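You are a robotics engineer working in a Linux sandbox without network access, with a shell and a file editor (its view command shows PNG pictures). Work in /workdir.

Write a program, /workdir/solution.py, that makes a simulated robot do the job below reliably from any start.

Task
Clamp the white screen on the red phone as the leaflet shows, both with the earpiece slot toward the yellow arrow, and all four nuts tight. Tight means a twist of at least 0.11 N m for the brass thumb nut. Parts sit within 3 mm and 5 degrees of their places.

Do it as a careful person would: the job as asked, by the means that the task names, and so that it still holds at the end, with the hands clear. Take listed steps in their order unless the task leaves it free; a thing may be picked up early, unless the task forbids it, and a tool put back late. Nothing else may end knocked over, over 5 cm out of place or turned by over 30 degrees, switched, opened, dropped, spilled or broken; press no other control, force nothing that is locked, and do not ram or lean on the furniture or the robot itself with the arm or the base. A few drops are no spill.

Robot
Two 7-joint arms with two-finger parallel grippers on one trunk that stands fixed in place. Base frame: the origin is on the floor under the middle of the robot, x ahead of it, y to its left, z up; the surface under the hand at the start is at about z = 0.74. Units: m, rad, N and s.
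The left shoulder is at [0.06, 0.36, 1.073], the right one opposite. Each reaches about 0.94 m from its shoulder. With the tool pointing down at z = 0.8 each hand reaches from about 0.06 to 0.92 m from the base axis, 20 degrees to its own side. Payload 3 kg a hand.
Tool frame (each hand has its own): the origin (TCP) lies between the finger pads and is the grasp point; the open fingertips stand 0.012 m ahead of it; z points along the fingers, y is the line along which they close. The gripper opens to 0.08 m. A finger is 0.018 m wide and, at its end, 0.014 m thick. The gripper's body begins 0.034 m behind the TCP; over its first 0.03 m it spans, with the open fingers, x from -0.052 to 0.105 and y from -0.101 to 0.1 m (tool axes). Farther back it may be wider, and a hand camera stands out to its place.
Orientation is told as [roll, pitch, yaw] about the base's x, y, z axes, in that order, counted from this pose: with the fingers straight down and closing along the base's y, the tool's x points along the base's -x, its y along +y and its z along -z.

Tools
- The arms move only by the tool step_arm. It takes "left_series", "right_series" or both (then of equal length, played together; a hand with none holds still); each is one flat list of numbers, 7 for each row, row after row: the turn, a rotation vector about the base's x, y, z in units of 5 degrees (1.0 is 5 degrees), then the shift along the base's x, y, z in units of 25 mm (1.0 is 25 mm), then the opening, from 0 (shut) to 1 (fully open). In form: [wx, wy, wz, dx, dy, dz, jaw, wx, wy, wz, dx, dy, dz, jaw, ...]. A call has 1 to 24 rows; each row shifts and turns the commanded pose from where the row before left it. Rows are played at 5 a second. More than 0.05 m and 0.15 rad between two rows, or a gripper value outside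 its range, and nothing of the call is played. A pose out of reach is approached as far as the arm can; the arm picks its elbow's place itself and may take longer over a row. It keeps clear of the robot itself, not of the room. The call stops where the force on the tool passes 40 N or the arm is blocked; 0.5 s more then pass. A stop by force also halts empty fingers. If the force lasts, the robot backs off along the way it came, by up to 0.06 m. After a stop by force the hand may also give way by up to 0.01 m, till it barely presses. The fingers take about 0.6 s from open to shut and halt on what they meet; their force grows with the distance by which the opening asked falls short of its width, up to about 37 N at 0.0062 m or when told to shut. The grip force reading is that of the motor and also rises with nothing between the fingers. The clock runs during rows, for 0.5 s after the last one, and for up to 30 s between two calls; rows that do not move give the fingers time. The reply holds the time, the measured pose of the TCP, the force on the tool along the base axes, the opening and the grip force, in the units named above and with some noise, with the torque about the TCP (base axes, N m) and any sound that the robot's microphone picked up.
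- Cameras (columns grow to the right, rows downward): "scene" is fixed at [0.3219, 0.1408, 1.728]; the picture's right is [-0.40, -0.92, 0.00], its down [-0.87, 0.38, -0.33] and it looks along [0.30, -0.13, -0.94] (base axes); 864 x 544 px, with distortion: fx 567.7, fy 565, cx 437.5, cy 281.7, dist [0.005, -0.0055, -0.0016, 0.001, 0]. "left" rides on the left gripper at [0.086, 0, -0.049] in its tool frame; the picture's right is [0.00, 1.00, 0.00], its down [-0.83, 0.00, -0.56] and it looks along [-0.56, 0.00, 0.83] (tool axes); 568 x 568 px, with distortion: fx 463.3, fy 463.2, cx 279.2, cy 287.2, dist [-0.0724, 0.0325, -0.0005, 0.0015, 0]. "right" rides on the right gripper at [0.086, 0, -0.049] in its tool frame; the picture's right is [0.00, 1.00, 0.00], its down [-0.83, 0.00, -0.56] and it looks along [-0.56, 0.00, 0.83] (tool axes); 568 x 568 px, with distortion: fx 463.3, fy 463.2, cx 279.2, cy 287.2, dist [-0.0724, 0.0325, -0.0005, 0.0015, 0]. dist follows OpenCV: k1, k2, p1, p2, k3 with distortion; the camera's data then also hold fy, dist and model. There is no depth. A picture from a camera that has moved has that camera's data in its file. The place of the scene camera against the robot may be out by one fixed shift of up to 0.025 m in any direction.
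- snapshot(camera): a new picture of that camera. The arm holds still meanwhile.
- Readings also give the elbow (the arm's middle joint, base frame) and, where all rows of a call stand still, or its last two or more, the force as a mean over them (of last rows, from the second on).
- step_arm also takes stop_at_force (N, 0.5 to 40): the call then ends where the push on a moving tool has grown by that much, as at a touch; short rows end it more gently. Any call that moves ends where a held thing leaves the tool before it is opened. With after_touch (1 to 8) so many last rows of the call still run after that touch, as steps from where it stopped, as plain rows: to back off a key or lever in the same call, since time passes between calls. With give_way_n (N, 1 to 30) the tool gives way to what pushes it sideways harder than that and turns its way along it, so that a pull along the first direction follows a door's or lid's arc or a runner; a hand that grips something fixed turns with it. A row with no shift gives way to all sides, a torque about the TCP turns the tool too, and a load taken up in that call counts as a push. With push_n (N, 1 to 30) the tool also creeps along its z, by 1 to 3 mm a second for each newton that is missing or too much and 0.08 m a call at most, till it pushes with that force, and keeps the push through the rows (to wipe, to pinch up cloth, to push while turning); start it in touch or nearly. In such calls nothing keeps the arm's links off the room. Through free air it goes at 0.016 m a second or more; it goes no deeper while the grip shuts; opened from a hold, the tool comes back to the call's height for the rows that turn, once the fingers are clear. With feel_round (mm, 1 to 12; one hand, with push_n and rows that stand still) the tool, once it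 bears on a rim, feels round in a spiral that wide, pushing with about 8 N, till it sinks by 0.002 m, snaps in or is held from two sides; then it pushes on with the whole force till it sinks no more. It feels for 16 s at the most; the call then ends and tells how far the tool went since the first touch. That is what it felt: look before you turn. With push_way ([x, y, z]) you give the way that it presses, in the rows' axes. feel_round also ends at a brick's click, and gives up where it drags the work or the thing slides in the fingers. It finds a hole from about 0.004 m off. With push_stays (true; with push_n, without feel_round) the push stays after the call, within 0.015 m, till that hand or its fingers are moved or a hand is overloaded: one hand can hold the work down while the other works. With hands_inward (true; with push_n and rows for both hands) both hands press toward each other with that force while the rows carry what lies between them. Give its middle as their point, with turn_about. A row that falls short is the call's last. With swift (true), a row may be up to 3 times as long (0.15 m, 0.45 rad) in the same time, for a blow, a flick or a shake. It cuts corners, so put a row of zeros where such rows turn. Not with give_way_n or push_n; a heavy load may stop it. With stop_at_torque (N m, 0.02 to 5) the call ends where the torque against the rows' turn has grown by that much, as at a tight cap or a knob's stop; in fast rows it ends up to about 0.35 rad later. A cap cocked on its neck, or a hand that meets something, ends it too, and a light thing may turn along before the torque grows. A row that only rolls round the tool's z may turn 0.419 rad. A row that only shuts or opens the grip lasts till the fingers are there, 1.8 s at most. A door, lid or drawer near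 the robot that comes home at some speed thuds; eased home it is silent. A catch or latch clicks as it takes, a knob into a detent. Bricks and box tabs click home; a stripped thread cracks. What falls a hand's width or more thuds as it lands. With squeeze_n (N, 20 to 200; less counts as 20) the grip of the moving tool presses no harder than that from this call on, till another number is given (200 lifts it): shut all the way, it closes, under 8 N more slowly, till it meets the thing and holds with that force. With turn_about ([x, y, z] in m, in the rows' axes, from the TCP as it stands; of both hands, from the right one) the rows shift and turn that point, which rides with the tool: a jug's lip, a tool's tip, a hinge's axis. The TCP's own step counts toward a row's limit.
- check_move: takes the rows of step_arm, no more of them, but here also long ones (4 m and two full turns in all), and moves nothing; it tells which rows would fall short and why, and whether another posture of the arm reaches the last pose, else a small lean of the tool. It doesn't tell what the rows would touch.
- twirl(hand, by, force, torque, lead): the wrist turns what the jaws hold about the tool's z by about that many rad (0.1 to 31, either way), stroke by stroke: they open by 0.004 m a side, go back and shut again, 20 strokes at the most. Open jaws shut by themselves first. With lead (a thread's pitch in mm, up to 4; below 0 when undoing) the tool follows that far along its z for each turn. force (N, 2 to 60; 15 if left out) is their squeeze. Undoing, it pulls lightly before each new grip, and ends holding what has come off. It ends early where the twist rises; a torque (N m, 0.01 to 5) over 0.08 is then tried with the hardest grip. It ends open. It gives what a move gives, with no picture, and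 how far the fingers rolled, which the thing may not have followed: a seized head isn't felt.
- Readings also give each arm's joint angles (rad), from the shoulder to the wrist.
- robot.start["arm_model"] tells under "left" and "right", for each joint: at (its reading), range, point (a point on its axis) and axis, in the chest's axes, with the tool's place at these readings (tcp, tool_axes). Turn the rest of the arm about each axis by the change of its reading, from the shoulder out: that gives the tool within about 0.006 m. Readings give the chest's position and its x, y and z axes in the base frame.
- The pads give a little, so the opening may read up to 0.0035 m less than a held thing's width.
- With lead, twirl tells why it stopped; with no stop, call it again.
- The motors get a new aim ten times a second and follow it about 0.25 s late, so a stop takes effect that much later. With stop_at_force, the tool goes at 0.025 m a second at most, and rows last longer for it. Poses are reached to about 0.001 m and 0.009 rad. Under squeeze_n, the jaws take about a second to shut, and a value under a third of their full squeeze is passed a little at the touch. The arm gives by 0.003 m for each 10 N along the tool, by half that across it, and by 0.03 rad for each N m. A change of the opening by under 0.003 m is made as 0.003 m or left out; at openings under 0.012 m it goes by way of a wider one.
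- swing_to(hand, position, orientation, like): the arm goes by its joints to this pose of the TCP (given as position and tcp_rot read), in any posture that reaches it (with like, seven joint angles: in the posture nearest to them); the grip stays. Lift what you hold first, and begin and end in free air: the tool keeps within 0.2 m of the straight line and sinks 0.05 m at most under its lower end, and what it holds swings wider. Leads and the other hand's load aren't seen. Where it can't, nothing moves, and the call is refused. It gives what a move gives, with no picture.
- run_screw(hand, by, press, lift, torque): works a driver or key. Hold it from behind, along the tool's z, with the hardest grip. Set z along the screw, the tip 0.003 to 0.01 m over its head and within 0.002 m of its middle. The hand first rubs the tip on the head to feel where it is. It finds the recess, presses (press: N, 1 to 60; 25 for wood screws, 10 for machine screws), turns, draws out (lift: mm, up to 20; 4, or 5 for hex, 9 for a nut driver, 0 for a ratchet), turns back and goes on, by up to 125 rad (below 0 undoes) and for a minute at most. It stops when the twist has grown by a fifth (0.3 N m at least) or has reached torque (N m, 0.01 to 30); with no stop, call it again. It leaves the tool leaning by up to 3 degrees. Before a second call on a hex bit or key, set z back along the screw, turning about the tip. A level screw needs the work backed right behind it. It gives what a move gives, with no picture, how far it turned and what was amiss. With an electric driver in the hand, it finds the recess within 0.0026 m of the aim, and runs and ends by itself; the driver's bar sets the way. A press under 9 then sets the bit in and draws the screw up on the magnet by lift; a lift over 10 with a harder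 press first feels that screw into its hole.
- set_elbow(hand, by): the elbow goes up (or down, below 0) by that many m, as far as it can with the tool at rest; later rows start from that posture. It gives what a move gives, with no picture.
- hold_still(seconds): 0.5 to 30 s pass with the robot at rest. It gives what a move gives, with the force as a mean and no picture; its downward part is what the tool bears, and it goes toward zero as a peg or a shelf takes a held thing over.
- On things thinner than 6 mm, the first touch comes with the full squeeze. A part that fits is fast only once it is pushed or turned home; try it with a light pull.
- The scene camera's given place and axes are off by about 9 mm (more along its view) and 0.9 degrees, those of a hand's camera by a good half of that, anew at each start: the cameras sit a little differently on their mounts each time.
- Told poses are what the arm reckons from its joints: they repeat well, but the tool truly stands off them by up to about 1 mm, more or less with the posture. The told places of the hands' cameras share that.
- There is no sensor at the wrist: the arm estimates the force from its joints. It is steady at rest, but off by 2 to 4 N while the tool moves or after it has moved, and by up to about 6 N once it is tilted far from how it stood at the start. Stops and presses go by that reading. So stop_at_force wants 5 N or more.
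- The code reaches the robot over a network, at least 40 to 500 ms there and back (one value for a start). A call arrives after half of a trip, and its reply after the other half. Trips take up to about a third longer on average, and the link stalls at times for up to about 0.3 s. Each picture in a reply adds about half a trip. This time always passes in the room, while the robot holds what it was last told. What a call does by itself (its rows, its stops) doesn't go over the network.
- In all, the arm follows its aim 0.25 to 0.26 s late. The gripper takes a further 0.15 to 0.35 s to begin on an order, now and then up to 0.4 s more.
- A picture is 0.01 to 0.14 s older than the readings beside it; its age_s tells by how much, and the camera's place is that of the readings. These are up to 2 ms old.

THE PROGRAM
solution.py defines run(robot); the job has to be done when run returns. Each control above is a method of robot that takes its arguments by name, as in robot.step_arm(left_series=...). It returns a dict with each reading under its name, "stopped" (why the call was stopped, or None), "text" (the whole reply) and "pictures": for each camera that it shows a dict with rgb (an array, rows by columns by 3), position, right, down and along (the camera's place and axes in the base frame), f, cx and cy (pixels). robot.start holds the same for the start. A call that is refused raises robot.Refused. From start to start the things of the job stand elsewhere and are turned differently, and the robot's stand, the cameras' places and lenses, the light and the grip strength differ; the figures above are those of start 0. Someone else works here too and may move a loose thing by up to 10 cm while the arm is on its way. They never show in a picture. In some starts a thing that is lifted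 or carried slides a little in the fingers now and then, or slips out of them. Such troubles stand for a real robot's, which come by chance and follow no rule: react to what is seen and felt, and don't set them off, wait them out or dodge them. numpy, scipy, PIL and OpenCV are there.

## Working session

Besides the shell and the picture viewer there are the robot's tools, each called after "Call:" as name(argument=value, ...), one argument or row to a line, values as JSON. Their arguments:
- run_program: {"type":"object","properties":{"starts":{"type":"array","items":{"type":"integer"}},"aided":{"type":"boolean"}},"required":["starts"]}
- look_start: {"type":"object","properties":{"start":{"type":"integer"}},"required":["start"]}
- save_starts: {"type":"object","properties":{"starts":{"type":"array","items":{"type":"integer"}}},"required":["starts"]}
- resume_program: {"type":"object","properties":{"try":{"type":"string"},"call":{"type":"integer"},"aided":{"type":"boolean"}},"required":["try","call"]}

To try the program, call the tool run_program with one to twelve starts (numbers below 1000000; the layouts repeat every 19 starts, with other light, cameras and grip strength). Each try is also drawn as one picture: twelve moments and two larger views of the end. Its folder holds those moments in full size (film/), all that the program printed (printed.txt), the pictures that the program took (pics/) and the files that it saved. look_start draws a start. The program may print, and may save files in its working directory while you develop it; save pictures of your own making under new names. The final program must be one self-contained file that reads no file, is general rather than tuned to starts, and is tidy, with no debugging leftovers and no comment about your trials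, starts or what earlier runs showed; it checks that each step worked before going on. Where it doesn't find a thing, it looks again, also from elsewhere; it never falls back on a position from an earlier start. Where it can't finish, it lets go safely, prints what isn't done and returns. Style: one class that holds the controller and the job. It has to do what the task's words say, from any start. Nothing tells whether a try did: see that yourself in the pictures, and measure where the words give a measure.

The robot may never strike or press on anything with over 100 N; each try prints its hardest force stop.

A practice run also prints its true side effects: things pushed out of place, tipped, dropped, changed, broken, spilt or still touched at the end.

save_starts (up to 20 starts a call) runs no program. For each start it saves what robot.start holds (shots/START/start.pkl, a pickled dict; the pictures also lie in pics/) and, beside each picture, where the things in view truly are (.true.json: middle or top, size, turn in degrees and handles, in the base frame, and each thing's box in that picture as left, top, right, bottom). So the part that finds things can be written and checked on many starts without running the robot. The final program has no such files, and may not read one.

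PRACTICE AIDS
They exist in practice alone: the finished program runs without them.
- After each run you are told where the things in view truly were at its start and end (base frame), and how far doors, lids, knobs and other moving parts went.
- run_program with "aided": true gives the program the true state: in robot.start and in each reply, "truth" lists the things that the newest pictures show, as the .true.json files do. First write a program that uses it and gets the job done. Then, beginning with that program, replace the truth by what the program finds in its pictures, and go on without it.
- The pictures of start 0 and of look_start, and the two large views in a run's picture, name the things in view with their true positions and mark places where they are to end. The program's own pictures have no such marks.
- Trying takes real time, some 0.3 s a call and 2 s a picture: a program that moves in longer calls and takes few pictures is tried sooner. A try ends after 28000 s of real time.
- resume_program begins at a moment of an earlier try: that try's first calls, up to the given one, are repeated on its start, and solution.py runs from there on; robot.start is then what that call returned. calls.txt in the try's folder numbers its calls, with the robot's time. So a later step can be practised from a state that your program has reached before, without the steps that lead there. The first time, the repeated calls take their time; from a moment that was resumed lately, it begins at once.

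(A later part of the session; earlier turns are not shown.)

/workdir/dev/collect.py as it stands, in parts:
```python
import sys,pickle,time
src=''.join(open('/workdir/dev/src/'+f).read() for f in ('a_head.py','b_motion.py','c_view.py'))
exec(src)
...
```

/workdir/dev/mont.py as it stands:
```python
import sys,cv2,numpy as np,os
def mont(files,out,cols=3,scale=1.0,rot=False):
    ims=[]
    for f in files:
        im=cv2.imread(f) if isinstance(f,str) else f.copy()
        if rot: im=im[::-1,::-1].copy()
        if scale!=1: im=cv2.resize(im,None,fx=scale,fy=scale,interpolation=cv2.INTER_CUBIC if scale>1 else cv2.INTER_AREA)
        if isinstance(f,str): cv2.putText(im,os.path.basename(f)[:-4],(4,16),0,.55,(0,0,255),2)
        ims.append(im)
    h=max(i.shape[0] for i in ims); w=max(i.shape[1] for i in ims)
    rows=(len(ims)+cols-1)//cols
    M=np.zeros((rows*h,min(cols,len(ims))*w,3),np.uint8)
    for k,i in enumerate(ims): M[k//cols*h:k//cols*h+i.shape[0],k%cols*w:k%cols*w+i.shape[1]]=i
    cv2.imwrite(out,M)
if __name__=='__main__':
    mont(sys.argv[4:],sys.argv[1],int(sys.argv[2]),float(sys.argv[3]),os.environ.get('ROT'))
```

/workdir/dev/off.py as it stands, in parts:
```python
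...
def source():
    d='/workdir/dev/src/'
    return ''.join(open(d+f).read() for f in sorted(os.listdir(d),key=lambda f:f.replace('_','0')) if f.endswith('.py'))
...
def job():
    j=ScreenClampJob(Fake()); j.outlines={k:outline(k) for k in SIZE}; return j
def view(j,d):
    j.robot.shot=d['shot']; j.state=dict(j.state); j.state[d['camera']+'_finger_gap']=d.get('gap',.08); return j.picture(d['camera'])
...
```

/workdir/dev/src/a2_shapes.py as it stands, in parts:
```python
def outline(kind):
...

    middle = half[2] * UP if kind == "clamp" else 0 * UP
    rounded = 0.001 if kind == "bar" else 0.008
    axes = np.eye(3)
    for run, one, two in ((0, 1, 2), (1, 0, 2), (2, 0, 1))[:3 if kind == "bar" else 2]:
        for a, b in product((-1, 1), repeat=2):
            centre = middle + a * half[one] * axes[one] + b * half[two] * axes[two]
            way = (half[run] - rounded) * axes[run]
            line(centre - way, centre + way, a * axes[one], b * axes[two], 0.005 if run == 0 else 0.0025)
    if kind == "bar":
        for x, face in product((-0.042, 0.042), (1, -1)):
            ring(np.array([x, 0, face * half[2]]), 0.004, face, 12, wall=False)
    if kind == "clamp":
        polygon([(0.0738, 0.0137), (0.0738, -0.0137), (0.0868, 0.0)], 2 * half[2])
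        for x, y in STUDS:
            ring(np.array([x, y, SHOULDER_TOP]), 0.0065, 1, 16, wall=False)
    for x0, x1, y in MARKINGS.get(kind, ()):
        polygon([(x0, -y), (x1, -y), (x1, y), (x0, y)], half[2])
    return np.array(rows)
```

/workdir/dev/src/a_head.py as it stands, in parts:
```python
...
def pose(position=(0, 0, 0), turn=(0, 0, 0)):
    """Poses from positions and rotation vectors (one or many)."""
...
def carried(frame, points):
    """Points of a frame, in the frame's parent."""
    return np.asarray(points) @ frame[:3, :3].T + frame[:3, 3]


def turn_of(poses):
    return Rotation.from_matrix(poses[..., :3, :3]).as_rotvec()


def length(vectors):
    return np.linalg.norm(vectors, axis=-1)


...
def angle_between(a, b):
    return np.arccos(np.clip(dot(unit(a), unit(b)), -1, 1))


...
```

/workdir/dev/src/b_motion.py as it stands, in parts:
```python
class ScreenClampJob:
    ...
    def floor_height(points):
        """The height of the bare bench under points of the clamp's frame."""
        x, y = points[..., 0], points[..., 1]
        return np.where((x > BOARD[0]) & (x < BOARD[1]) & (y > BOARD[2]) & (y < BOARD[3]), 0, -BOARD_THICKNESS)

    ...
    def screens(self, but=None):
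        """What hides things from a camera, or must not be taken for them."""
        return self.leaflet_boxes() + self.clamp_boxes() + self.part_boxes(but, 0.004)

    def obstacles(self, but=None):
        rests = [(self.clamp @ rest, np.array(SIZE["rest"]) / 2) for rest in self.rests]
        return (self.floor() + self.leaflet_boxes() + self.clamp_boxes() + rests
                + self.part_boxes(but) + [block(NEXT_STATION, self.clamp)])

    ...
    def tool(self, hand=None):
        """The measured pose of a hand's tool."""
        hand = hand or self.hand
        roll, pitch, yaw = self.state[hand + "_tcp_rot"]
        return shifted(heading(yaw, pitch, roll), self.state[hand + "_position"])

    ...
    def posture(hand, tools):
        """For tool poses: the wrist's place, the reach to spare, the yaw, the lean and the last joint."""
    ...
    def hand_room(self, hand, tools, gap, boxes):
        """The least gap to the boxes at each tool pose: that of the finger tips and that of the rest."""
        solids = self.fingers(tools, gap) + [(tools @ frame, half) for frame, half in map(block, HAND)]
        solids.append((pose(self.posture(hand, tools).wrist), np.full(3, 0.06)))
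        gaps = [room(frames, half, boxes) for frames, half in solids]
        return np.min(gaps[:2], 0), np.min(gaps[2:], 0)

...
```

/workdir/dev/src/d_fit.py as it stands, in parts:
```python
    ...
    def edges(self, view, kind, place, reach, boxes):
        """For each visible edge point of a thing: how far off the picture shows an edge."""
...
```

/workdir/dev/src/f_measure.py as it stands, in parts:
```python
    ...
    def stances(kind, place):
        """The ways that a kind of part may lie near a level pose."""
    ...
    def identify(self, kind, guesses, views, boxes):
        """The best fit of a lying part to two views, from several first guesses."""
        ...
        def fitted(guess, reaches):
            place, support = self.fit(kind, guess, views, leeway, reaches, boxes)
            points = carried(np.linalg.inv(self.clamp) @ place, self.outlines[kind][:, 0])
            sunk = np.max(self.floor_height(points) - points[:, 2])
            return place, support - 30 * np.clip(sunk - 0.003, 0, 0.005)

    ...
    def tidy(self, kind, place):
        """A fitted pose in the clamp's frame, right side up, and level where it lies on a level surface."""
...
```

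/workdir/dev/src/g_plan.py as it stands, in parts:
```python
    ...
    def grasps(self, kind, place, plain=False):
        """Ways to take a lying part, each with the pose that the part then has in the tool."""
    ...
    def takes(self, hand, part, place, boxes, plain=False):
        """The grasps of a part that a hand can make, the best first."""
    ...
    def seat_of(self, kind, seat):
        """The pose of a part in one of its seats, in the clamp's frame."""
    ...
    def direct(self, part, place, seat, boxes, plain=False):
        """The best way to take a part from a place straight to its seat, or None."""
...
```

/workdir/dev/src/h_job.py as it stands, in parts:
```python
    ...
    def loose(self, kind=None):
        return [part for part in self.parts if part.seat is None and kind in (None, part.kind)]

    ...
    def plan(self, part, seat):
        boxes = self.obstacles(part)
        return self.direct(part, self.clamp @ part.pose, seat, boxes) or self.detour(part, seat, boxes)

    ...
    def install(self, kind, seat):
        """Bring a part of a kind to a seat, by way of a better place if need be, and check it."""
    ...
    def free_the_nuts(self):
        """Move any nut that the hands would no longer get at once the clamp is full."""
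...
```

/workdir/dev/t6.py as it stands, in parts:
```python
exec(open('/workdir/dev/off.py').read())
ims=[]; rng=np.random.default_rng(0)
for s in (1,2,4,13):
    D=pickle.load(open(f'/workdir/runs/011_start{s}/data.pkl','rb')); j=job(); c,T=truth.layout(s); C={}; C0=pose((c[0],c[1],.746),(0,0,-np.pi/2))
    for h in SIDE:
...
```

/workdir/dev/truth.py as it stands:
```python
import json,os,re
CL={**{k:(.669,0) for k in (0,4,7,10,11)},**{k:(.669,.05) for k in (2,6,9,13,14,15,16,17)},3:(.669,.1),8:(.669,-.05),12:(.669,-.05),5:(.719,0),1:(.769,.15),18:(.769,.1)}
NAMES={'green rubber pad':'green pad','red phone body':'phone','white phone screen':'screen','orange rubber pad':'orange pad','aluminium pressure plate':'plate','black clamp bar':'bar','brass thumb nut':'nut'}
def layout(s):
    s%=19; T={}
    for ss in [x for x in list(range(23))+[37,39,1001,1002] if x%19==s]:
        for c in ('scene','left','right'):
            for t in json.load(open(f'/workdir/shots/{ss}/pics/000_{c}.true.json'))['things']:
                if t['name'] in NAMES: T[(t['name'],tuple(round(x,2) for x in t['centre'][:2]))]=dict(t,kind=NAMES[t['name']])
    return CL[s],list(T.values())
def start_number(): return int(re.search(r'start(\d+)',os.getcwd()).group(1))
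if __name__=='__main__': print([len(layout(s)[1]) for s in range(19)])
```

View /workdir/dev/m1.png

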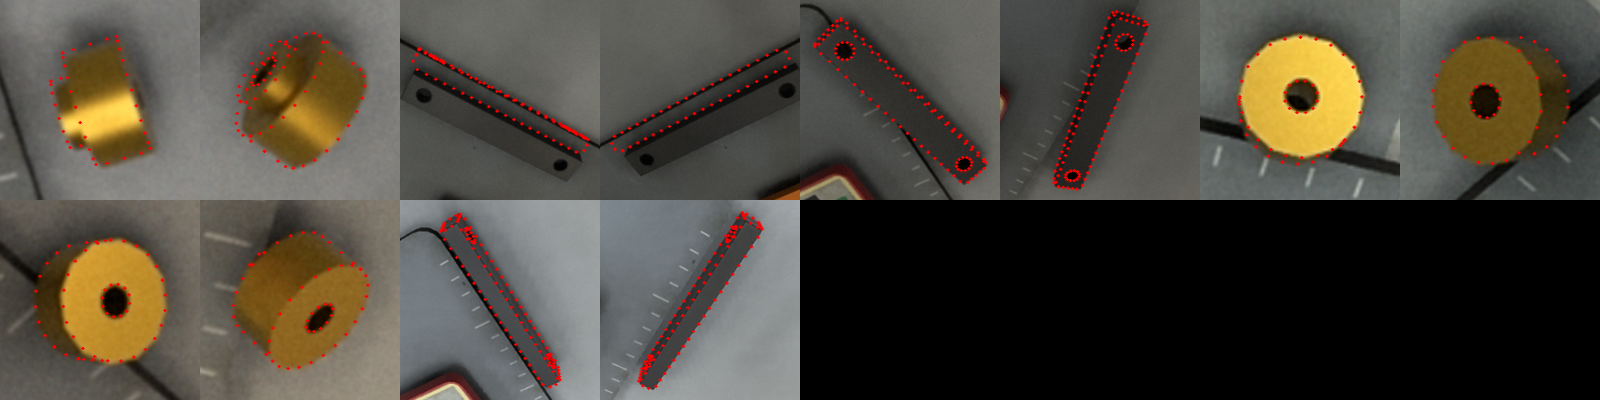

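```bash
cd /workdir; cat > dev/t7.py <<'EOF'
exec(open('/workdir/dev/off.py').read())
rng=np.random.default_rng(0)
def parts_sup(j,kind,place,views,boxes):
    out=[]
    found=[j.edges(v,kind,place,.0006,boxes) for v in views]
    W=np.concatenate([f.weight for f in found]); B=np.concatenate([f.clear*np.exp(-0.5*(f.offset/(0.8+0.0003/f.pixel))**2) for f in found])
    P=carried(np.linalg.inv(place),np.concatenate([f.points for f in found])); A=np.concatenate([f.across for f in found])@place[:3,:3]
    hole=np.hypot(np.abs(P[:,0])-.042,P[:,1])<.0042; end=np.abs(P[:,0])>.0519
    return [(round(float((W*B)[m].sum()/(W[m].sum()+1e-9)),2),int(W[m].sum())) for m in (~hole&~end,end,hole)]
for s in (1,2,4,13):
    D=pickle.load(open(f'/workdir/runs/011_start{s}/data.pkl','rb')); j=job(); c,T=truth.layout(s); C={}; C0=pose((c[0],c[1],.746),(0,0,-np.pi/2))
    for h in SIDE:
        V=[view(j,d) for d in D if d['tag']==('clamp',h)]
        C[h],sup=j.fit('clamp',C0,V,(.002,.002,.05,.01,.01,.002),(.014,.012,.009,.006,.004,.003,.002,.001,.001),[],(.02,)*3+(.008,)*3)
    for t in T:
        c=np.array(t['centre'])+(*rng.normal(0,.003,2),0); c[2]=.746+(.004 if t['kind']=='bar' else .009)
        j.parts.append(SimpleNamespace(kind=t['kind'],t=t,measured=False,seat=None,hold=None,pose=np.linalg.inv(C0)@pose(c,(0,0,np.radians(t['yaw']+(90 if t['kind']=='bar' else 0))+rng.normal(0,.05)))))
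    for p in j.parts:
        t=p.t; k=p.kind
        if k!='bar': continue
        V=[view(j,d) for d in D if d['tag']==(k,tuple(t['centre']))][-2:]; j.clamp=C[V[0].camera]; boxes=j.screens(p)
        g=j.clamp@p.pose; print(s,t['centre'],t['tilt'])
        R=[]
        for G in j.stances(k,g):
            Q,sup=j.identify(k,[G],V,boxes); R.append((round(sup,2),np.round(((C0@np.linalg.inv(j.clamp)@Q)[:3,3]-t['centre'])*1000).tolist(),round(np.degrees(angle_between(Q[:3,2],UP))),parts_sup(j,k,Q,V,boxes)))
        seen=[]
        for r in sorted(R,reverse=True):
            if (r[1],r[2]//10) not in seen and len(seen)<4: seen.append((r[1],r[2]//10)); print('   ',*r)
EOF
python3 dev/t7.py
```

```text
1 [0.873, -0.077, 0.75] 0
    0.65 [1.0, 0.0, 1.0] 3 [(0.66, 96), (0.73, 33), (0.7, 48)]
    0.51 [1.0, 1.0, -1.0] 15 [(0.54, 96), (0.62, 33), (0.48, 48)]
    0.4 [5.0, 0.0, -0.0] 17 [(0.42, 96), (0.54, 33), (0.33, 48)]
    0.4 [0.0, 1.0, 2.0] 5 [(0.47, 96), (0.32, 30), (0.43, 48)]
1 [0.818, -0.178, 0.75] 0
    0.62 [1.0, 0.0, 1.0] 4 [(0.66, 88), (0.7, 30), (0.64, 48)]
    0.6 [1.0, 1.0, 1.0] 3 [(0.65, 88), (0.68, 30), (0.6, 48)]
    0.47 [1.0, 1.0, 5.0] 6 [(0.46, 88), (0.66, 32), (0.46, 48)]
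    0.39 [3.0, 0.0, 0.0] 2 [(0.3, 96), (0.59, 30), (0.5, 48)]
2 [0.684, -0.274, 0.75] 0
    0.46 [6.0, 1.0, -1.0] 2 [(0.72, 96), (0.18, 30), (0.21, 48)]
    0.4 [7.0, 2.0, -3.0] 2 [(0.73, 96), (0.11, 28), (0.17, 48)]
    0.37 [6.0, 3.0, -5.0] 6 [(0.74, 96), (0.33, 30), (0.3, 48)]
    0.36 [6.0, 3.0, -6.0] 6 [(0.74, 96), (0.32, 30), (0.3, 48)]
2 [0.489, -0.224, 0.748] 13
    0.6 [-0.0, 0.0, 0.0] 11 [(0.55, 96), (0.74, 33), (0.74, 48)]
    0.59 [-0.0, 0.0, 0.0] 9 [(0.55, 96), (0.72, 33), (0.71, 48)]
    0.44 [0.0, 1.0, 4.0] 9 [(0.46, 96), (0.49, 33), (0.44, 48)]
    0.41 [1.0, -1.0, 5.0] 17 [(0.49, 96), (0.46, 33), (0.28, 48)]
4 [0.781, -0.074, 0.75] 0
    0.61 [1.0, 1.0, 0.0] 3 [(0.6, 96), (0.71, 30), (0.69, 48)]
    0.39 [2.0, 1.0, 2.0] 41 [(0.54, 96), (0.42, 30), (0.23, 48)]
    0.37 [2.0, 1.0, 2.0] 3 [(0.34, 96), (0.45, 30), (0.47, 48)]
    0.35 [2.0, 1.0, 1.0] 14 [(0.22, 96), (0.55, 30), (0.54, 48)]
4 [0.811, -0.31, 0.75] 0
    0.62 [2.0, 1.0, 0.0] 1 [(0.63, 96), (0.68, 30), (0.69, 48)]
    0.58 [3.0, 1.0, -0.0] 5 [(0.59, 96), (0.63, 30), (0.66, 48)]
    0.34 [1.0, 5.0, -1.0] 7 [(0.58, 96), (0.27, 30), (0.28, 48)]
    0.3 [2.0, 2.0, 2.0] 25 [(0.34, 96), (0.49, 30), (0.4, 48)]
13 [0.723, -0.116, 0.75] 0
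    0.69 [-0.0, -0.0, 0.0] 3 [(0.71, 96), (0.72, 33), (0.77, 48)]
    0.3 [-1.0, -1.0, -3.0] 6 [(0.48, 96), (0.47, 33), (0.47, 48)]
    0.29 [5.0, 0.0, 1.0] 5 [(0.16, 90), (0.38, 31), (0.52, 48)]
    0.28 [6.0, 0.0, 1.0] 2 [(0.17, 96), (0.37, 33), (0.51, 48)]
13 [0.489, -0.234, 0.748] 90
    0.68 [-0.0, 0.0, -0.0] 88 [(0.7, 96), (0.7, 33), (0.77, 48)]
    0.39 [2.0, 0.0, 2.0] 16 [(0.51, 88), (0.37, 32), (0.27, 48)]
    0.37 [11.0, -1.0, 5.0] 100 [(0.43, 96), (0.33, 33), (0.36, 48)]
    0.35 [1.0, 3.0, -3.0] 20 [(0.51, 96), (0.34, 33), (0.19, 48)]
```

```bash
cd /workdir; python3 - <<'EOF'
import re
def sub(f,a,b):
    p='/workdir/dev/src/'+f; s=open(p).read(); assert s.count(a)==1,(f,a,s.count(a)); open(p,'w').write(s.replace(a,b))
open('/workdir/dev/ed.py','w').write('''def sub(f,a,b):
    p='/workdir/dev/src/'+f; s=open(p).read(); assert s.count(a)==1,(f,a,s.count(a)); open(p,'w').write(s.replace(a,b))
''')
sub('a_head.py','0.005 if run == 0 else 0.0025)','0.007 if run == 0 else 0.002)')
sub('a_head.py','0.004, face, 12, wall=False)','0.004, face, 16, wall=False)') if False else None
EOF
grep -n "0.007 if run\|face, 12, wall" dev/src/*.py | head
```

```text
dev/src/a2_shapes.py:33:            ring(face * half[2] * UP, 0.0032, face, 12, wall=False)
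dev/src/a2_shapes.py:46:            ring(np.array([x, 0, face * half[2]]), 0.004, face, 12, wall=False)Traceback (most recent call last):
  File "<stdin>", line 7, in <module>
  File "<stdin>", line 3, in sub
AssertionError: ('a_head.py', '0.005 if run == 0 else 0.0025)', 0)
```

```bash
cd /workdir; cat > dev/ed.py <<'EOF'
import glob
def sub(a,b):
    hits=[p for p in glob.glob('/workdir/dev/src/*.py') if a in open(p).read()]
    assert len(hits)==1 and open(hits[0]).read().count(a)==1,(a,hits)
    s=open(hits[0]).read(); open(hits[0],'w').write(s.replace(a,b))
EOF
python3 - <<'EOF'
import sys; sys.path.insert(0,'/workdir/dev')
from ed import sub
sub('0.005 if run == 0 else 0.0025)','0.007 if run == 0 else 0.002)')
sub('0.004, face, 12, wall=False)','0.004, face, 16, wall=False)')
sub('for aside in (0, -0.007, 0.007)','for aside in (0, -0.004, 0.004, -0.008, 0.008)')
sub('''        reaches = (0.003, 0.002, 0.001) if kind == "nut" else (0.006, 0.004, 0.003, 0.002, 0.001)
        fits = sorted((fitted(guess, reaches) for guess in guesses), key=lambda fit: -fit[1])
''','''        schedules = [(0.003, 0.002, 0.001), (0.006, 0.004, 0.003, 0.002, 0.001)][:1 if kind == "nut" else 2]
        fits = sorted((fitted(*start) for start in product(guesses, schedules)), key=lambda fit: -fit[1])
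''')
sub('part.measured = support > SURE and','part.measured = support > SURE - 0.03 * (len(views) - 2) and')
EOF
python3 dev/t6.py | grep -E "bar|nut"
```

```text
1 bar  [0.8 0.3 0.5] yaw 179.2 tilt 0/0 sup 0.66 3.1
1 bar  [0.8 0.3 0.5] yaw 179.4 tilt 0/0 sup 0.63 2.4
1 nut  [ 0.2 -0.2  0.5] yaw 124.0 tilt 0/0 sup 0.63 0.3
1 nut  [0.1 0.1 0.5] yaw -43.2 tilt 0/0 sup 0.65 0.3
1 nut  [ 0.3 -0.6  0.5] yaw 68.1 tilt 0/0 sup 0.65 0.3
1 nut  [-0.6 -1.2 -0.7] yaw 138.9 tilt 89/90 sup 0.48 0.3
2 bar  [-0.8  0.4  0.1] yaw -0.1 tilt 4/0 sup 0.68 3.0
2 bar  [-0.4  0.6  0.2] yaw -0.6 tilt 11/13 sup 0.62 3.0
2 nut  [-0.1  0.8  0.5] yaw 166.5 tilt 0/0 sup 0.68 0.3
2 nut  [-0.4 -1.  -0.9] yaw 118.7 tilt 38/41 sup 0.65 0.3
2 nut  [-0.1 -0.9  0.5] yaw -158.7 tilt 0/0 sup 0.69 0.3
2 nut  [-0.5  0.1 -0.5] yaw 47.7 tilt 0/0 sup 0.66 0.3
4 bar  [0.7 0.7 0.5] yaw 179.6 tilt 0/0 sup 0.63 2.3
4 bar  [1.8 1.1 0.5] yaw -0.2 tilt 0/0 sup 0.63 2.3
4 nut  [ 0.2 -1.2  0.5] yaw 14.2 tilt 0/0 sup 0.61 0.3
4 nut  [0.6 0.1 0.5] yaw -28.7 tilt 0/0 sup 0.61 0.3
4 nut  [ 0.2 -0.3  0.5] yaw -73.7 tilt 0/0 sup 0.60 0.3
4 nut  [ 0.2 -0.5 -0.8] yaw 17.4 tilt 42/41 sup 0.65 0.6
13 bar  [-0.3 -0.2  0.5] yaw 179.7 tilt 0/0 sup 0.70 2.4
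13 bar  [-0.6  0.3 -0.3] yaw 162.3 tilt 89/90 sup 0.69 2.3
13 nut  [-0.2  0.5  0.5] yaw -92.3 tilt 0/0 sup 0.72 0.3
13 nut  [-0.9 -0.3  0.5] yaw -42.8 tilt 0/0 sup 0.70 0.3
13 nut  [0.  0.  0.5] yaw 66.0 tilt 0/0 sup 0.71 0.3
13 nut  [-0.8 -0.2  0.5] yaw -86.2 tilt 0/0 sup 0.65 0.6
```

```bash
cd /workdir; python3 - <<'EOF'
import sys; sys.path.insert(0,'/workdir/dev')
from ed import sub
sub('''        if angle_between(place[:3, 2], UP) < (0.12 if kind == "nut" else 0.05):
''','''        if place[2, 2] > 0.9 and np.all(np.abs(place[2, :2]) * SIZE[kind][:2] < 0.0025):
''')
EOF
cat > dev/t8.py <<'EOF'
exec(open('/workdir/dev/off.py').read())
import resource
def setup(s):
    j=job(); c,T=truth.layout(s); C0=pose((c[0],c[1],.746),(0,0,-np.pi/2)); j.clamp=C0
    for t in T:
        k=t['kind']; P=pose(t['centre'],(0,0,np.radians(t['yaw']+(90 if k=='bar' else 0)))); L=np.linalg.inv(C0)@P
        if t['tilt']:
            a=np.radians(t['tilt'])
            if k=='nut':
                out=(0,-1,0) if abs(L[1,3]+.17)<abs(abs(L[0,3])-.34) else (np.sign(L[0,3]),0,0)
                L=pose(L[:3,3],np.cross(UP,out)*a)
            else: L=L@pose(turn=(a,0,0))
        L=j.tidy(k,C0@L)
        j.parts.append(SimpleNamespace(kind=k,measured=True,seat=None,hold=None,pose=L))
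        if k in LAYERS: j.rests.append(pose((*L[:2,3],.004),turn_of(L)[2]*UP))
    return j
def desc(j,plan):
    t=plan.take; a=j.posture(t.hand,t.tool); g=plan.goal.local
    return f"{t.hand[0]} c{plan.cost:.1f} lean{np.degrees(length(a.lean)):.0f} sl{1000*np.abs(np.linalg.inv(t.hold)[0,3]):.0f} sk{np.degrees(t.askew):.0f}"+('' if g.seat is not None else f" ->{np.round(g.pose[:2,3],2)} t{np.degrees(angle_between(g.pose[:3,2],UP)):.0f}")
def sim(s):
    j=setup(s); log=[]
    j.use=lambda h: setattr(j,'hand',h); j.measure=lambda p: None
    def carry(part,plan):
        j.hand=plan.take.hand; g=plan.goal.local
        if g.seat is None or plan.cost>1.5: log.append(part.kind+' '+str(np.round(part.pose[:2,3],2))+' '+desc(j,plan))
        L=g.pose.copy()
        if g.seat is None:
            tilt=angle_between(L[:3,2],UP)
            if tilt>.05 and not(part.kind=='nut' and tilt>1): L=pose((*L[:2,3],j.floor_height(L[:3,3])+SIZE[part.kind][2]/2),np.arctan2(L[1,0],L[0,0])*UP)
        part.pose=L; part.seat=g.seat
    j.carry_out=carry; j.seated=lambda p: True
    t0=time.time()
    try:
        j.free_the_nuts(); log.append('|')
        for k,n in COUNT.items():
            for seat in range(n): j.install(k,seat)
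    except LookupError as e: log.append('FAIL '+str(e))
    print(s,round(time.time()-t0),resource.getrusage(0).ru_maxrss//1000,'MB'); 
    for l in log: print('    ',l)
if __name__=='__main__':
    for s in map(int,sys.argv[1:]): sim(s)
EOF
(python3 dev/t8.py 0 1 2 3 4 5 6 7 8 > /tmp/a.txt 2>&1 &  python3 dev/t8.py 9 10 11 12 13 14 15 16 17 18 > /tmp/b.txt 2>&1; wait); cat /tmp/a.txt /tmp/b.txt
```

```text
0 2 118 MB
     |
     plate [-0.2   0.09] l c0.9 lean10 sl42 sk0 ->[-0.07 -0.23] t0
1 0 118 MB
     |
     FAIL the hands can't get at the plate
2 2 118 MB
     |
     plate [-0.2   0.09] l c0.9 lean10 sl42 sk0 ->[-0.12 -0.23] t0
     FAIL the hands can't get at the nut
3 2 120 MB
     nut [-0.    0.08] l c0.7 lean0 sl0 sk0 ->[ 0.03 -0.11] t0
     |
     plate [-0.2   0.09] l c0.9 lean10 sl42 sk0 ->[-0.07 -0.23] t0
     nut [-0.06 -0.1 ] r c0.8 lean29 sl0 sk0 ->[-0.02 -0.11] t0
     FAIL the hands can't get at the nut
4 3 121 MB
     |
     plate [-0.2   0.09] l c0.9 lean10 sl42 sk0 ->[-0.07 -0.23] t0
     bar [0.07 0.11] r c6.0 lean12 sl1 sk56 ->[0.18 0.05] t0
     FAIL the hands can't get at the nut
5 2 121 MB
     |
     plate [-0.2   0.09] l c0.9 lean10 sl42 sk0 ->[-0.12 -0.23] t0
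     bar [0.28 0.18] r c2.9 lean20 sl1 sk37 ->[0.18 0.05] t0
     nut [-0.08 -0.09] r c0.6 lean19 sl0 sk0 ->[-0.05 -0.11] t0
6 2 121 MB
     nut [-0.01  0.11] l c1.6 lean10 sl0 sk0 ->[-0.05 -0.11] t0
     |
     plate [-0.2   0.09] l c0.9 lean10 sl42 sk0 ->[-0.1  -0.23] t0
7 2 129 MB
     |
     plate [-0.2   0.09] l c0.9 lean10 sl42 sk0 ->[-0.07 -0.23] t0
8 3 137 MB
     |
     plate [-0.2   0.09] l c0.9 lean10 sl42 sk0 ->[-0.1  -0.23] t0
     bar [0.09 0.1 ] r c4.3 lean10 sl36 sk54 ->[0.18 0.05] t0
     FAIL the hands can't get at the nut
9 2 115 MB
     nut [-0.01  0.08] l c1.2 lean0 sl0 sk0 ->[ 0.   -0.11] t0
     |
     plate [-0.2   0.09] l c0.9 lean10 sl42 sk0 ->[-0.12 -0.23] t0
10 2 120 MB
     |
     plate [-0.2   0.09] l c0.9 lean10 sl42 sk0 ->[-0.1  -0.23] t0
     nut [ 0.05 -0.18] r c0.8 lean29 sl6 sk0 ->[ 0.03 -0.11] t0
     FAIL the hands can't get at the nut
11 2 120 MB
     |
     plate [-0.2   0.09] l c0.9 lean10 sl42 sk0 ->[-0.07 -0.23] t0
     nut [ 0.26 -0.18] r c0.9 lean10 sl6 sk0 ->[ 0.1  -0.11] t0
     FAIL the hands can't get at the nut
12 2 125 MB
     |
     plate [-0.2   0.09] l c0.9 lean10 sl42 sk0 ->[-0.07 -0.23] t0
     nut [-0.03 -0.09] r c1.0 lean29 sl0 sk0 ->[ 0.   -0.11] t0
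     FAIL the hands can't get at the nut
13 26 125 MB
     |
     plate [-0.2   0.09] l c0.9 lean10 sl42 sk0 ->[ 0.03 -0.23] t0
     bar [ 0.28 -0.18] l c6.9 lean7 sl0 sk7 ->[-0.3  -0.07] t54
14 2 125 MB
     |
     plate [-0.2   0.09] l c0.9 lean10 sl42 sk0 ->[-0.1  -0.23] t0
     FAIL the hands can't get at the nut
15 2 125 MB
     nut [-0.07  0.09] l c0.6 lean0 sl0 sk0 ->[-0.1  -0.11] t0
     |
     plate [-0.2   0.09] l c0.9 lean10 sl42 sk0 ->[-0.07 -0.23] t0
16 2 133 MB
     |
     plate [-0.2   0.09] l c0.9 lean10 sl42 sk0 ->[-0.07 -0.23] t0
     FAIL the hands can't get at the nut
17 2 133 MB
     nut [0.01 0.11] l c1.2 lean0 sl0 sk0 ->[ 0.08 -0.11] t0
     |
     plate [-0.2   0.09] l c0.9 lean10 sl42 sk0 ->[-0.12 -0.23] t0
18 0 133 MB
     |
     orange pad [ 0.2  -0.01] r c-0.1 lean0 sl0 sk0 ->[ 0.13 -0.25] t0
     FAIL the hands can't get at the plate
```

```bash
cd /workdir; cat > dev/t9.py <<'EOF'
exec(open('/workdir/dev/t8.py').read().replace("if __name__=='__main__':","if 0:"))
for s in range(19):
    j=setup(s); print(s,j.clamp[:2,3],[(p.kind[0],*np.round(p.pose[:2,3],3).tolist(),round(np.degrees(np.arctan2(p.pose[1,0],p.pose[0,0]))) if p.kind=='bar' else round(np.degrees(angle_between(p.pose[:3,2],UP)))) for p in j.parts if p.kind in('nut','bar')])
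j=setup(4); print([(p.kind,np.round(p.pose[:2,3],3).tolist()) for p in j.parts if p.kind in LAYERS])
for p in j.parts:
    if p.kind in LAYERS: p.pose=j.seat_of(p.kind,0); p.seat=0
for i,p in enumerate(j.loose('bar')): p.pose=j.seat_of('bar',i); p.seat=i
for seat in range(4):
    for p in j.loose('nut'):
        b=j.obstacles(p); pl=j.direct(p,j.clamp@p.pose,seat,b); print(seat,np.round(p.pose[:2,3],2),pl and desc(j,pl),[len(j.takes(h,p,j.clamp@p.pose,b)) for h in SIDE])
    p=j.loose('nut')[0]; p.pose=j.seat_of('nut',seat); p.seat=seat
EOF
python3 dev/t9.py
```

```text
0 [0.669 0.   ] [('b', 0.175, 0.092, 90), ('b', 0.326, 0.084, 142), ('n', -0.083, -0.098, 0), ('n', -0.01, -0.101, 0), ('n', 0.012, -0.147, 0), ('n', 0.123, 0.094, 0)]
1 [0.769 0.15 ] [('b', 0.227, 0.104, -5), ('b', 0.328, 0.049, -3), ('n', 0.045, -0.154, 0), ('n', 0.043, 0.094, 0), ('n', -0.082, -0.086, 0), ('n', 0.154, -0.189, 90)]
2 [0.669 0.05 ] [('b', 0.324, 0.015, 90), ('b', 0.274, -0.18, -168), ('n', -0.043, 0.104, 0), ('n', 0.008, -0.183, 41), ('n', -0.037, -0.113, 0), ('n', 0.286, 0.121, 0)]
3 [0.669 0.1  ] [('b', 0.175, 0.092, 90), ('b', 0.267, 0.062, 157), ('n', -0.005, 0.084, 0), ('n', -0.059, -0.098, 0), ('n', 0.046, 0.085, 0), ('n', 0.217, -0.177, 41)]
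4 [0.669 0.   ] [('b', 0.074, 0.112, -12), ('b', 0.31, 0.142, 36), ('n', 0.05, -0.253, 0), ('n', -0.045, 0.099, 0), ('n', -0.118, -0.076, 0), ('n', 0.124, -0.177, 41)]
5 [0.719 0.   ] [('b', 0.282, 0.179, 11), ('b', 0.31, 0.061, 82), ('n', -0.084, -0.087, 0), ('n', -0.028, -0.115, 0), ('n', -0.001, -0.191, 0), ('n', 0.248, 0.104, 0)]
6 [0.669 0.05 ] [('b', 0.304, 0.101, 76), ('b', 0.235, 0.092, 90), ('n', 0.018, -0.169, 0), ('n', -0.095, 0.11, 0), ('n', -0.014, 0.112, 0), ('n', 0.124, 0.074, 0)]
7 [0.669 0.   ] [('b', 0.175, 0.092, 90), ('b', 0.279, 0.145, 11), ('n', -0.084, -0.115, 0), ('n', -0.102, 0.112, 0), ('n', 0.049, -0.188, 0), ('n', 0.297, 0.031, 0)]
8 [ 0.669 -0.05 ] [('b', 0.09, 0.101, -156), ('b', 0.259, 0.118, -63), ('n', -0.303, 0.011, 0), ('n', -0.056, 0.099, 0), ('n', 0.016, -0.201, 0), ('n', 0.194, 0.096, 0)]
9 [0.669 0.05 ] [('b', 0.175, 0.092, 90), ('b', 0.33, 0.106, 36), ('n', 0.005, -0.168, 0), ('n', -0.073, 0.092, 0), ('n', -0.008, 0.085, 0), ('n', 0.058, -0.145, 0)]
10 [0.669 0.   ] [('b', 0.175, 0.092, 90), ('b', 0.288, 0.089, 53), ('n', -0.023, -0.112, 0), ('n', 0.05, -0.176, 45), ('n', 0.018, -0.25, 0), ('n', -0.062, 0.117, 0)]
11 [0.669 0.   ] [('b', 0.309, 0.053, -94), ('b', 0.219, 0.079, -143), ('n', 0.041, -0.15, 0), ('n', -0.085, -0.094, 0), ('n', 0.038, 0.101, 0), ('n', 0.26, -0.176, 51)]
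12 [ 0.669 -0.05 ] [('b', 0.175, 0.092, 90), ('b', 0.281, 0.108, 67), ('n', -0.114, -0.1, 0), ('n', -0.049, 0.089, 0), ('n', -0.025, -0.093, 0), ('n', 0.31, -0.09, 0)]
13 [0.669 0.05 ] [('b', 0.166, 0.054, 3), ('b', 0.284, -0.18, -2), ('n', -0.108, 0.099, 0), ('n', -0.098, -0.218, 0), ('n', 0.011, -0.1, 0), ('n', 0.286, 0.1, 0)]
14 [0.669 0.05 ] [('b', 0.273, 0.104, 17), ('b', 0.056, -0.181, 177), ('n', -0.084, -0.115, 0), ('n', -0.033, -0.107, 0), ('n', 0.045, 0.111, 0), ('n', 0.062, -0.126, 0)]
15 [0.669 0.05 ] [('b', 0.286, 0.115, -95), ('b', 0.235, 0.092, 90), ('n', -0.066, 0.093, 0), ('n', -0.028, -0.115, 0), ('n', 0.042, -0.159, 0), ('n', 0.084, -0.115, 0)]
16 [0.669 0.05 ] [('b', 0.175, 0.092, 90), ('b', 0.316, -0.035, -86), ('n', -0.084, -0.115, 0), ('n', -0.023, -0.099, 0), ('n', 0.042, -0.158, 0), ('n', -0.038, 0.118, 0)]
17 [0.669 0.05 ] [('b', 0.197, 0.068, 19), ('b', 0.281, 0.131, -162), ('n', -0.003, -0.117, 0), ('n', -0.0, -0.194, 0), ('n', 0.012, 0.109, 0), ('n', 0.305, -0.03, 0)]
18 [0.769 0.1  ] [('b', 0.299, 0.098, 86), ('b', 0.164, 0.093, -10), ('n', -0.039, -0.109, 0), ('n', 0.051, -0.164, 0), ('n', -0.001, -0.211, 0), ('n', 0.261, -0.167, 0)]
[('green pad', [-0.205, -0.01]), ('phone', [0.205, -0.11]), ('screen', [-0.205, -0.11]), ('orange pad', [0.205, -0.01]), ('plate', [-0.205, 0.09])]
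0 [ 0.05 -0.25] r c0.2 lean0 sl0 sk0 [131, 134]
0 [-0.04  0.1 ] None [0, 0]
0 [-0.12 -0.08] l c0.2 lean0 sl0 sk0 [62, 58]
0 [ 0.12 -0.18] l c1.3 lean38 sl6 sk0 [8, 8]
1 [-0.04  0.1 ] None [0, 0]
1 [-0.12 -0.08] l c0.2 lean0 sl0 sk0 [57, 50]
1 [ 0.12 -0.18] l c1.4 lean38 sl6 sk0 [8, 8]
2 [-0.12 -0.08] l c0.2 lean0 sl0 sk0 [57, 50]
2 [ 0.12 -0.18] l c1.3 lean38 sl6 sk0 [8, 8]
3 [ 0.12 -0.18] l c1.3 lean38 sl6 sk0 [8, 8]
```

```bash
cd /workdir; python3 - <<'EOF'
import json,sys
sys.path.insert(0,'dev'); import truth
import numpy as np
for s in range(19):
    T=json.load(open(f'shots/{s}/pics/000_scene.true.json'))['things']
    if s==0: print([t['name'] for t in T])
    for t in T:
        if t['name'] not in truth.NAMES and s in (0,1,5,8): print(s,truth.CL[s],t['name'],t['centre'],t.get('size'),t['yaw'])
EOF
cat > dev/t9.py <<'EOF'
exec(open('/workdir/dev/t8.py').read().replace("if __name__=='__main__':","if 0:"))
for s in (1,18,5):
    j=setup(s); p=j.loose('plate')[0]; P=j.clamp@p.pose; b=j.obstacles(p); g=j.grasps('plate',P)
    a=j.posture('left',g.tool); tip,rest=j.hand_room('left',g.tool,g.gap,b[2:]); tf,rf=j.hand_room('left',g.tool,g.gap,b[:2])
    sc=np.min([a.spare,rest,rf,(WRIST_RANGE-np.abs(a.twist))*.02],0)
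    for i in np.argsort(-sc)[:6]: print(s,np.round(carried(np.linalg.inv(j.clamp),g.tool[i,:3,3]),3),'lean',np.round(a.lean[i],2),'yaw %.2f twist %.2f spare %.4f tip %.4f rest %.4f floor %.4f'%(a.yaw[i],a.twist[i],a.spare[i],tip[i],rest[i],rf[i]))
EOF
python3 dev/t9.py
```

```text
['green rubber pad', 'red phone body', 'white phone screen', 'orange rubber pad', 'aluminium pressure plate', 'black clamp bar', 'black clamp bar', 'brass thumb nut', 'brass thumb nut', 'brass thumb nut', 'brass thumb nut', 'blue screen clamp', 'grey work board', 'leaflet']
0 (0.669, 0) blue screen clamp [0.669, 0.0, 0.777] [0.18, 0.112, 0.062] -90.0
0 (0.669, 0) grey work board [0.759, 0.0, 0.747] [0.68, 0.52, 0.014] -90.0
0 (0.669, 0) leaflet [0.918, 0.0, 0.879] [0.42, 0.193, 0.265] -90.0
1 [-0.247  0.09   0.021] lean [ 0. -0.  0.] yaw -1.57 twist -0.83 spare 0.0008 tip 0.0110 rest 0.0030 floor 0.0295
1 [-0.247  0.09   0.021] lean [ 0. -0.  0.] yaw 1.57 twist 2.31 spare 0.0008 tip 0.0110 rest 0.0030 floor 0.0295
1 [-0.247  0.09   0.021] lean [ 0. -0.  0.] yaw 1.57 twist 2.31 spare 0.0007 tip 0.0110 rest 0.0030 floor 0.0290
1 [-0.247  0.09   0.021] lean [ 0. -0.  0.] yaw -1.57 twist -0.83 spare 0.0007 tip 0.0110 rest 0.0030 floor 0.0290
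1 [-0.247  0.09   0.023] lean [-0.17 -0.    0.  ] yaw -1.57 twist -0.88 spare -0.0016 tip 0.0110 rest 0.0088 floor 0.0289
1 [-0.247  0.09   0.023] lean [-0.17 -0.    0.  ] yaw 1.57 twist 2.27 spare -0.0016 tip 0.0110 rest 0.0088 floor 0.0289
18 [-0.247  0.09   0.021] lean [ 0. -0.  0.] yaw -1.57 twist -0.77 spare 0.0015 tip 0.0110 rest 0.0030 floor 0.0295
18 [-0.247  0.09   0.021] lean [ 0. -0.  0.] yaw 1.57 twist 2.37 spare 0.0015 tip 0.0110 rest 0.0030 floor 0.0295
18 [-0.247  0.09   0.021] lean [ 0. -0.  0.] yaw 1.57 twist 2.37 spare 0.0014 tip 0.0110 rest 0.0030 floor 0.0290
18 [-0.247  0.09   0.021] lean [ 0. -0.  0.] yaw -1.57 twist -0.77 spare 0.0014 tip 0.0110 rest 0.0030 floor 0.0290
18 [-0.247  0.09   0.023] lean [-0.17 -0.    0.  ] yaw -1.57 twist -0.81 spare 0.0012 tip 0.0110 rest 0.0088 floor 0.0289
18 [-0.247  0.09   0.023] lean [-0.17 -0.    0.  ] yaw 1.57 twist 2.33 spare 0.0012 tip 0.0110 rest 0.0088 floor 0.0289
5 [-0.247  0.09   0.024] lean [-0.33 -0.    0.  ] yaw -1.57 twist -0.72 spare 0.0482 tip 0.0110 rest 0.0148 floor 0.0254
5 [-0.247  0.09   0.023] lean [-0.33 -0.    0.  ] yaw -1.57 twist -0.72 spare 0.0481 tip 0.0110 rest 0.0143 floor 0.0249
5 [-0.247  0.09   0.023] lean [-0.17 -0.    0.  ] yaw -1.57 twist -0.68 spare 0.0466 tip 0.0110 rest 0.0088 floor 0.0289
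5 [-0.247  0.09   0.022] lean [-0.17 -0.    0.  ] yaw -1.57 twist -0.68 spare 0.0466 tip 0.0110 rest 0.0088 floor 0.0284
5 [-0.247  0.09   0.024] lean [-0.66 -0.    0.  ] yaw 1.57 twist 2.34 spare 0.0445 tip 0.0110 rest 0.0106 floor 0.0170
5 [-0.247  0.09   0.024] lean [-0.66 -0.    0.  ] yaw 1.57 twist 2.34 spare 0.0446 tip 0.0110 rest 0.0111 floor 0.0175Traceback (most recent call last):
  File "<stdin>", line 8, in <module>
KeyError: 'yaw'
```

```bash
cd /workdir; python3 - <<'EOF'
import json,sys
sys.path.insert(0,'dev'); import truth
import numpy as np
for s in range(19):
    T=json.load(open(f'shots/{s}/pics/000_scene.true.json'))['things']; c=truth.CL[s]
    print(s,[(t['name'][:9],np.round(np.array(t.get('centre',t.get('top')))[:2]-c,3).tolist(),t.get('yaw')) for t in T if t['name'] not in truth.NAMES])
EOF
```

```text
0 [('blue scre', [0.0, 0.0], -90.0), ('grey work', [0.09, 0.0], -90.0), ('leaflet', [0.249, 0.0], -90.0)]
1 [('red lead', [-0.317, -0.762], None), ('blue lead', [-0.316, -0.646], None), ('red slim ', [-0.212, -0.736], -90.0), ('blue wide', [-0.211, -0.672], -90.0), ('red wide ', [-0.211, -0.788], -90.0)]
2 [('blue scre', [0.0, 0.0], -90.0), ('grey work', [0.09, 0.0], -90.0), ('leaflet', [0.249, 0.0], -90.0), ('black bar', [-0.211, -0.504], -90.0)]
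3 [('blue scre', [0.0, 0.0], -90.0), ('grey work', [0.09, 0.0], -90.0)]
4 [('blue scre', [0.0, 0.0], -90.0), ('grey work', [0.09, 0.0], -90.0)]
5 [('blue scre', [0.0, 0.0], -90.0), ('black bar', [-0.211, -0.504], -90.0)]
6 [('blue scre', [0.0, 0.0], -90.0), ('grey work', [0.09, 0.0], -90.0)]
7 [('blue scre', [0.0, 0.0], -90.0), ('grey work', [0.09, 0.0], -90.0)]
8 [('blue scre', [0.0, 0.0], -90.0), ('grey work', [0.09, 0.0], -90.0)]
9 [('blue scre', [0.0, 0.0], -90.0)]
10 [('blue scre', [0.0, 0.0], -90.0), ('grey work', [0.09, 0.0], -90.0), ('leaflet', [0.249, 0.0], -90.0), ('black bar', [-0.211, -0.504], -90.0), ('black bar', [-0.211, -0.556], -90.0)]
11 [('blue scre', [0.0, 0.0], -90.0), ('grey work', [0.09, 0.0], -90.0), ('leaflet', [0.249, 0.0], -90.0)]
12 [('blue scre', [0.0, 0.0], -90.0)]
13 [('blue scre', [0.0, 0.0], -90.0), ('black lea', [-0.317, -0.53], None), ('grey work', [0.09, 0.0], -90.0), ('blue slim', [-0.212, -0.62], -90.0)]
14 [('blue scre', [0.0, 0.0], -90.0)]
15 [('blue scre', [0.0, 0.0], -90.0), ('grey work', [0.09, 0.0], -90.0)]
16 [('blue scre', [0.0, 0.0], -90.0), ('leaflet', [0.249, 0.0], -90.0), ('grey work', [0.09, 0.0], -90.0)]
17 [('blue scre', [0.0, 0.0], -90.0), ('black lea', [-0.317, -0.53], None), ('grey work', [0.09, 0.0], -90.0)]
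18 [('blue scre', [0.0, 0.0], -90.0), ('black bar', [-0.211, -0.504], -90.0), ('black lea', [-0.317, -0.53], None)]
```

```bash
cd /workdir; python3 - <<'EOF'
import sys; sys.path.insert(0,'/workdir/dev')
from ed import sub
sub('''        if kind == "nut":
            base = np.arctan2(-place[0, 1], place[1, 1])
            skews, slides, rolls = np.arange(12) * np.pi / 12, (0,), (0,)
            depths = (0.003 if place[2, 2] > 0.95 else 0.006,)
''','''        pitches = (0, -0.17, 0.17, -0.33, 0.33, 0.5, 0.66)
        if kind == "nut":
            base = np.arctan2(-place[0, 1], place[1, 1])
            skews, slides, rolls = np.arange(24) * np.pi / 24, (0,), (0,)
            pitches += (-0.08, 0.08, -0.25, 0.25, 0.42)
            depths = (0.003, 0.0) if place[2, 2] > 0.95 else (0.006, 0.004)
''')
sub('''(0, -0.015, 0.015, -0.03, 0.03, -0.042, 0.042), {0, round(slope, 1)}''','''(0, -0.015, 0.015, -0.03, 0.03, -0.042, 0.042), {0, round(slope, 1), -0.04, 0.04}''')
sub('''        pitches = (0, -0.17, 0.17, -0.33, 0.33, 0.5, 0.66)
        if plain:
            skews, slides, rolls, pitches = (skews[::3] if''','''        if plain:
            skews, slides, rolls, pitches = (skews[::6] if''')
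sub('''        rise = tilt[:, 2] * TIP + tilt[:, 0] * 0.009 + np.abs(roll * end - slope * end) * (gap / 2 + 0.014) - depth
''','''        uneven = np.abs(roll - slope) * (kind != "nut")
        rise = tilt[:, 2] * TIP + tilt[:, 0] * 0.009 + uneven * (gap / 2 + 0.014) - depth
''')
sub('''        good = (askew < (1.0 if kind == "bar" else 0.3)) & (rise < TIP + (0.006 if kind != "nut" else 0.01))
''','''        overlap = (size[1] if on_side else size[2]) / 2 + depth - uneven * (gap / 2 + 0.014 + width / 2)
        good = (askew < (1.0 if kind == "bar" else 0.3)) & (overlap > 0.0025)
''')
sub('''(take.hold[2, 2] < -0.998 if part.kind == "nut" else abs(take.hold[2, 2]) > 0.8)]''','''(take.hold[2, 2] < -0.998 and abs(take.hold[0, 3]) < 0.001 if part.kind == "nut"
                          else abs(take.hold[2, 2]) > 0.8)]''')
EOF
(python3 dev/t8.py 0 1 2 3 4 5 6 7 8 > /tmp/a.txt 2>&1 &  python3 dev/t8.py 9 10 11 12 13 14 15 16 17 18 > /tmp/b.txt 2>&1; wait); cat /tmp/a.txt /tmp/b.txt | grep -v "plate .* l c0.9"
```

```text
0 5 104 MB
     |
1 4 130 MB
     |
     plate [-0.2   0.09] l c1.3 lean10 sl42 sk2 ->[-0.07 -0.23] t0
     bar [0.33 0.05] r c0.4 lean0 sl18 sk0 ->[ 0.13 -0.09] t0
     bar [0.23 0.1 ] r c2.8 lean20 sl36 sk23 ->[ 0.13 -0.09] t0
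     nut [ 0.15 -0.19] l c2.6 lean14 sl8 sk0 ->[ 0.1  -0.13] t32
     FAIL the hands can't get at the nut
2 2 130 MB
     nut [-0.04  0.1 ] l c2.0 lean10 sl0 sk0 ->[ 0.03 -0.11] t0
     |
     FAIL the hands can't get at the bar
3 6 156 MB
     nut [-0.    0.08] l c0.7 lean0 sl0 sk0 ->[ 0.03 -0.11] t0
     |
     nut [ 0.22 -0.18] r c0.1 lean5 sl6 sk0 ->[ 0.1  -0.11] t0
     nut [-0.06 -0.1 ] r c0.7 lean24 sl0 sk0 ->[-0.02 -0.11] t0
     FAIL the hands can't get at the nut
4 2 156 MB
     |
     FAIL the hands can't get at the bar
5 4 156 MB
     |
     bar [0.28 0.18] r c4.3 lean19 sl18 sk54 ->[0.18 0.05] t0
6 4 156 MB
     nut [-0.01  0.11] l c1.0 lean5 sl0 sk0 ->[-0.05 -0.11] t0
     |
7 4 156 MB
     |
8 4 156 MB
     nut [-0.06  0.1 ] l c1.3 lean5 sl0 sk0 ->[-0.02 -0.11] t0
     |
     bar [0.09 0.1 ] r c4.3 lean10 sl36 sk54 ->[0.18 0.05] t0
9 5 103 MB
     nut [-0.01  0.08] l c0.7 lean0 sl0 sk0 ->[ 0.   -0.11] t0
     |
10 5 164 MB
     |
     nut [ 0.05 -0.18] r c0.3 lean10 sl7 sk0 ->[ 0.03 -0.11] t0
     nut [-0.06  0.12] l c1.5 lean10 sl0 sk0 ->[ 0.   -0.11] t0
11 5 184 MB
     |
     nut [ 0.26 -0.18] r c0.6 lean19 sl8 sk0 ->[ 0.1  -0.11] t0
     FAIL the hands can't get at the nut
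12 5 184 MB
     |
     nut [-0.03 -0.09] r c1.0 lean29 sl0 sk0 ->[ 0.   -0.11] t0
     FAIL the hands can't get at the nut
13 28 184 MB
     |
     bar [ 0.28 -0.18] l c6.9 lean7 sl0 sk7 ->[-0.3  -0.07] t54
14 4 184 MB
     nut [0.05 0.11] r c1.6 lean5 sl0 sk0 ->[0.15 0.07] t0
     |
15 4 184 MB
     |
16 4 184 MB
     |
     FAIL the hands can't get at the nut
17 5 184 MB
     nut [0.01 0.11] l c0.9 lean5 sl0 sk0 ->[ 0.08 -0.11] t0
     |
18 4 184 MB
     |
     orange pad [ 0.2  -0.01] r c-0.1 lean0 sl0 sk0 ->[ 0.13 -0.25] t0
     plate [-0.21  0.09] l c1.3 lean10 sl42 sk2 ->[-0.12 -0.23] t0
     bar [0.16 0.09] r c2.4 lean19 sl36 sk20 ->[ 0.13 -0.09] t0
```

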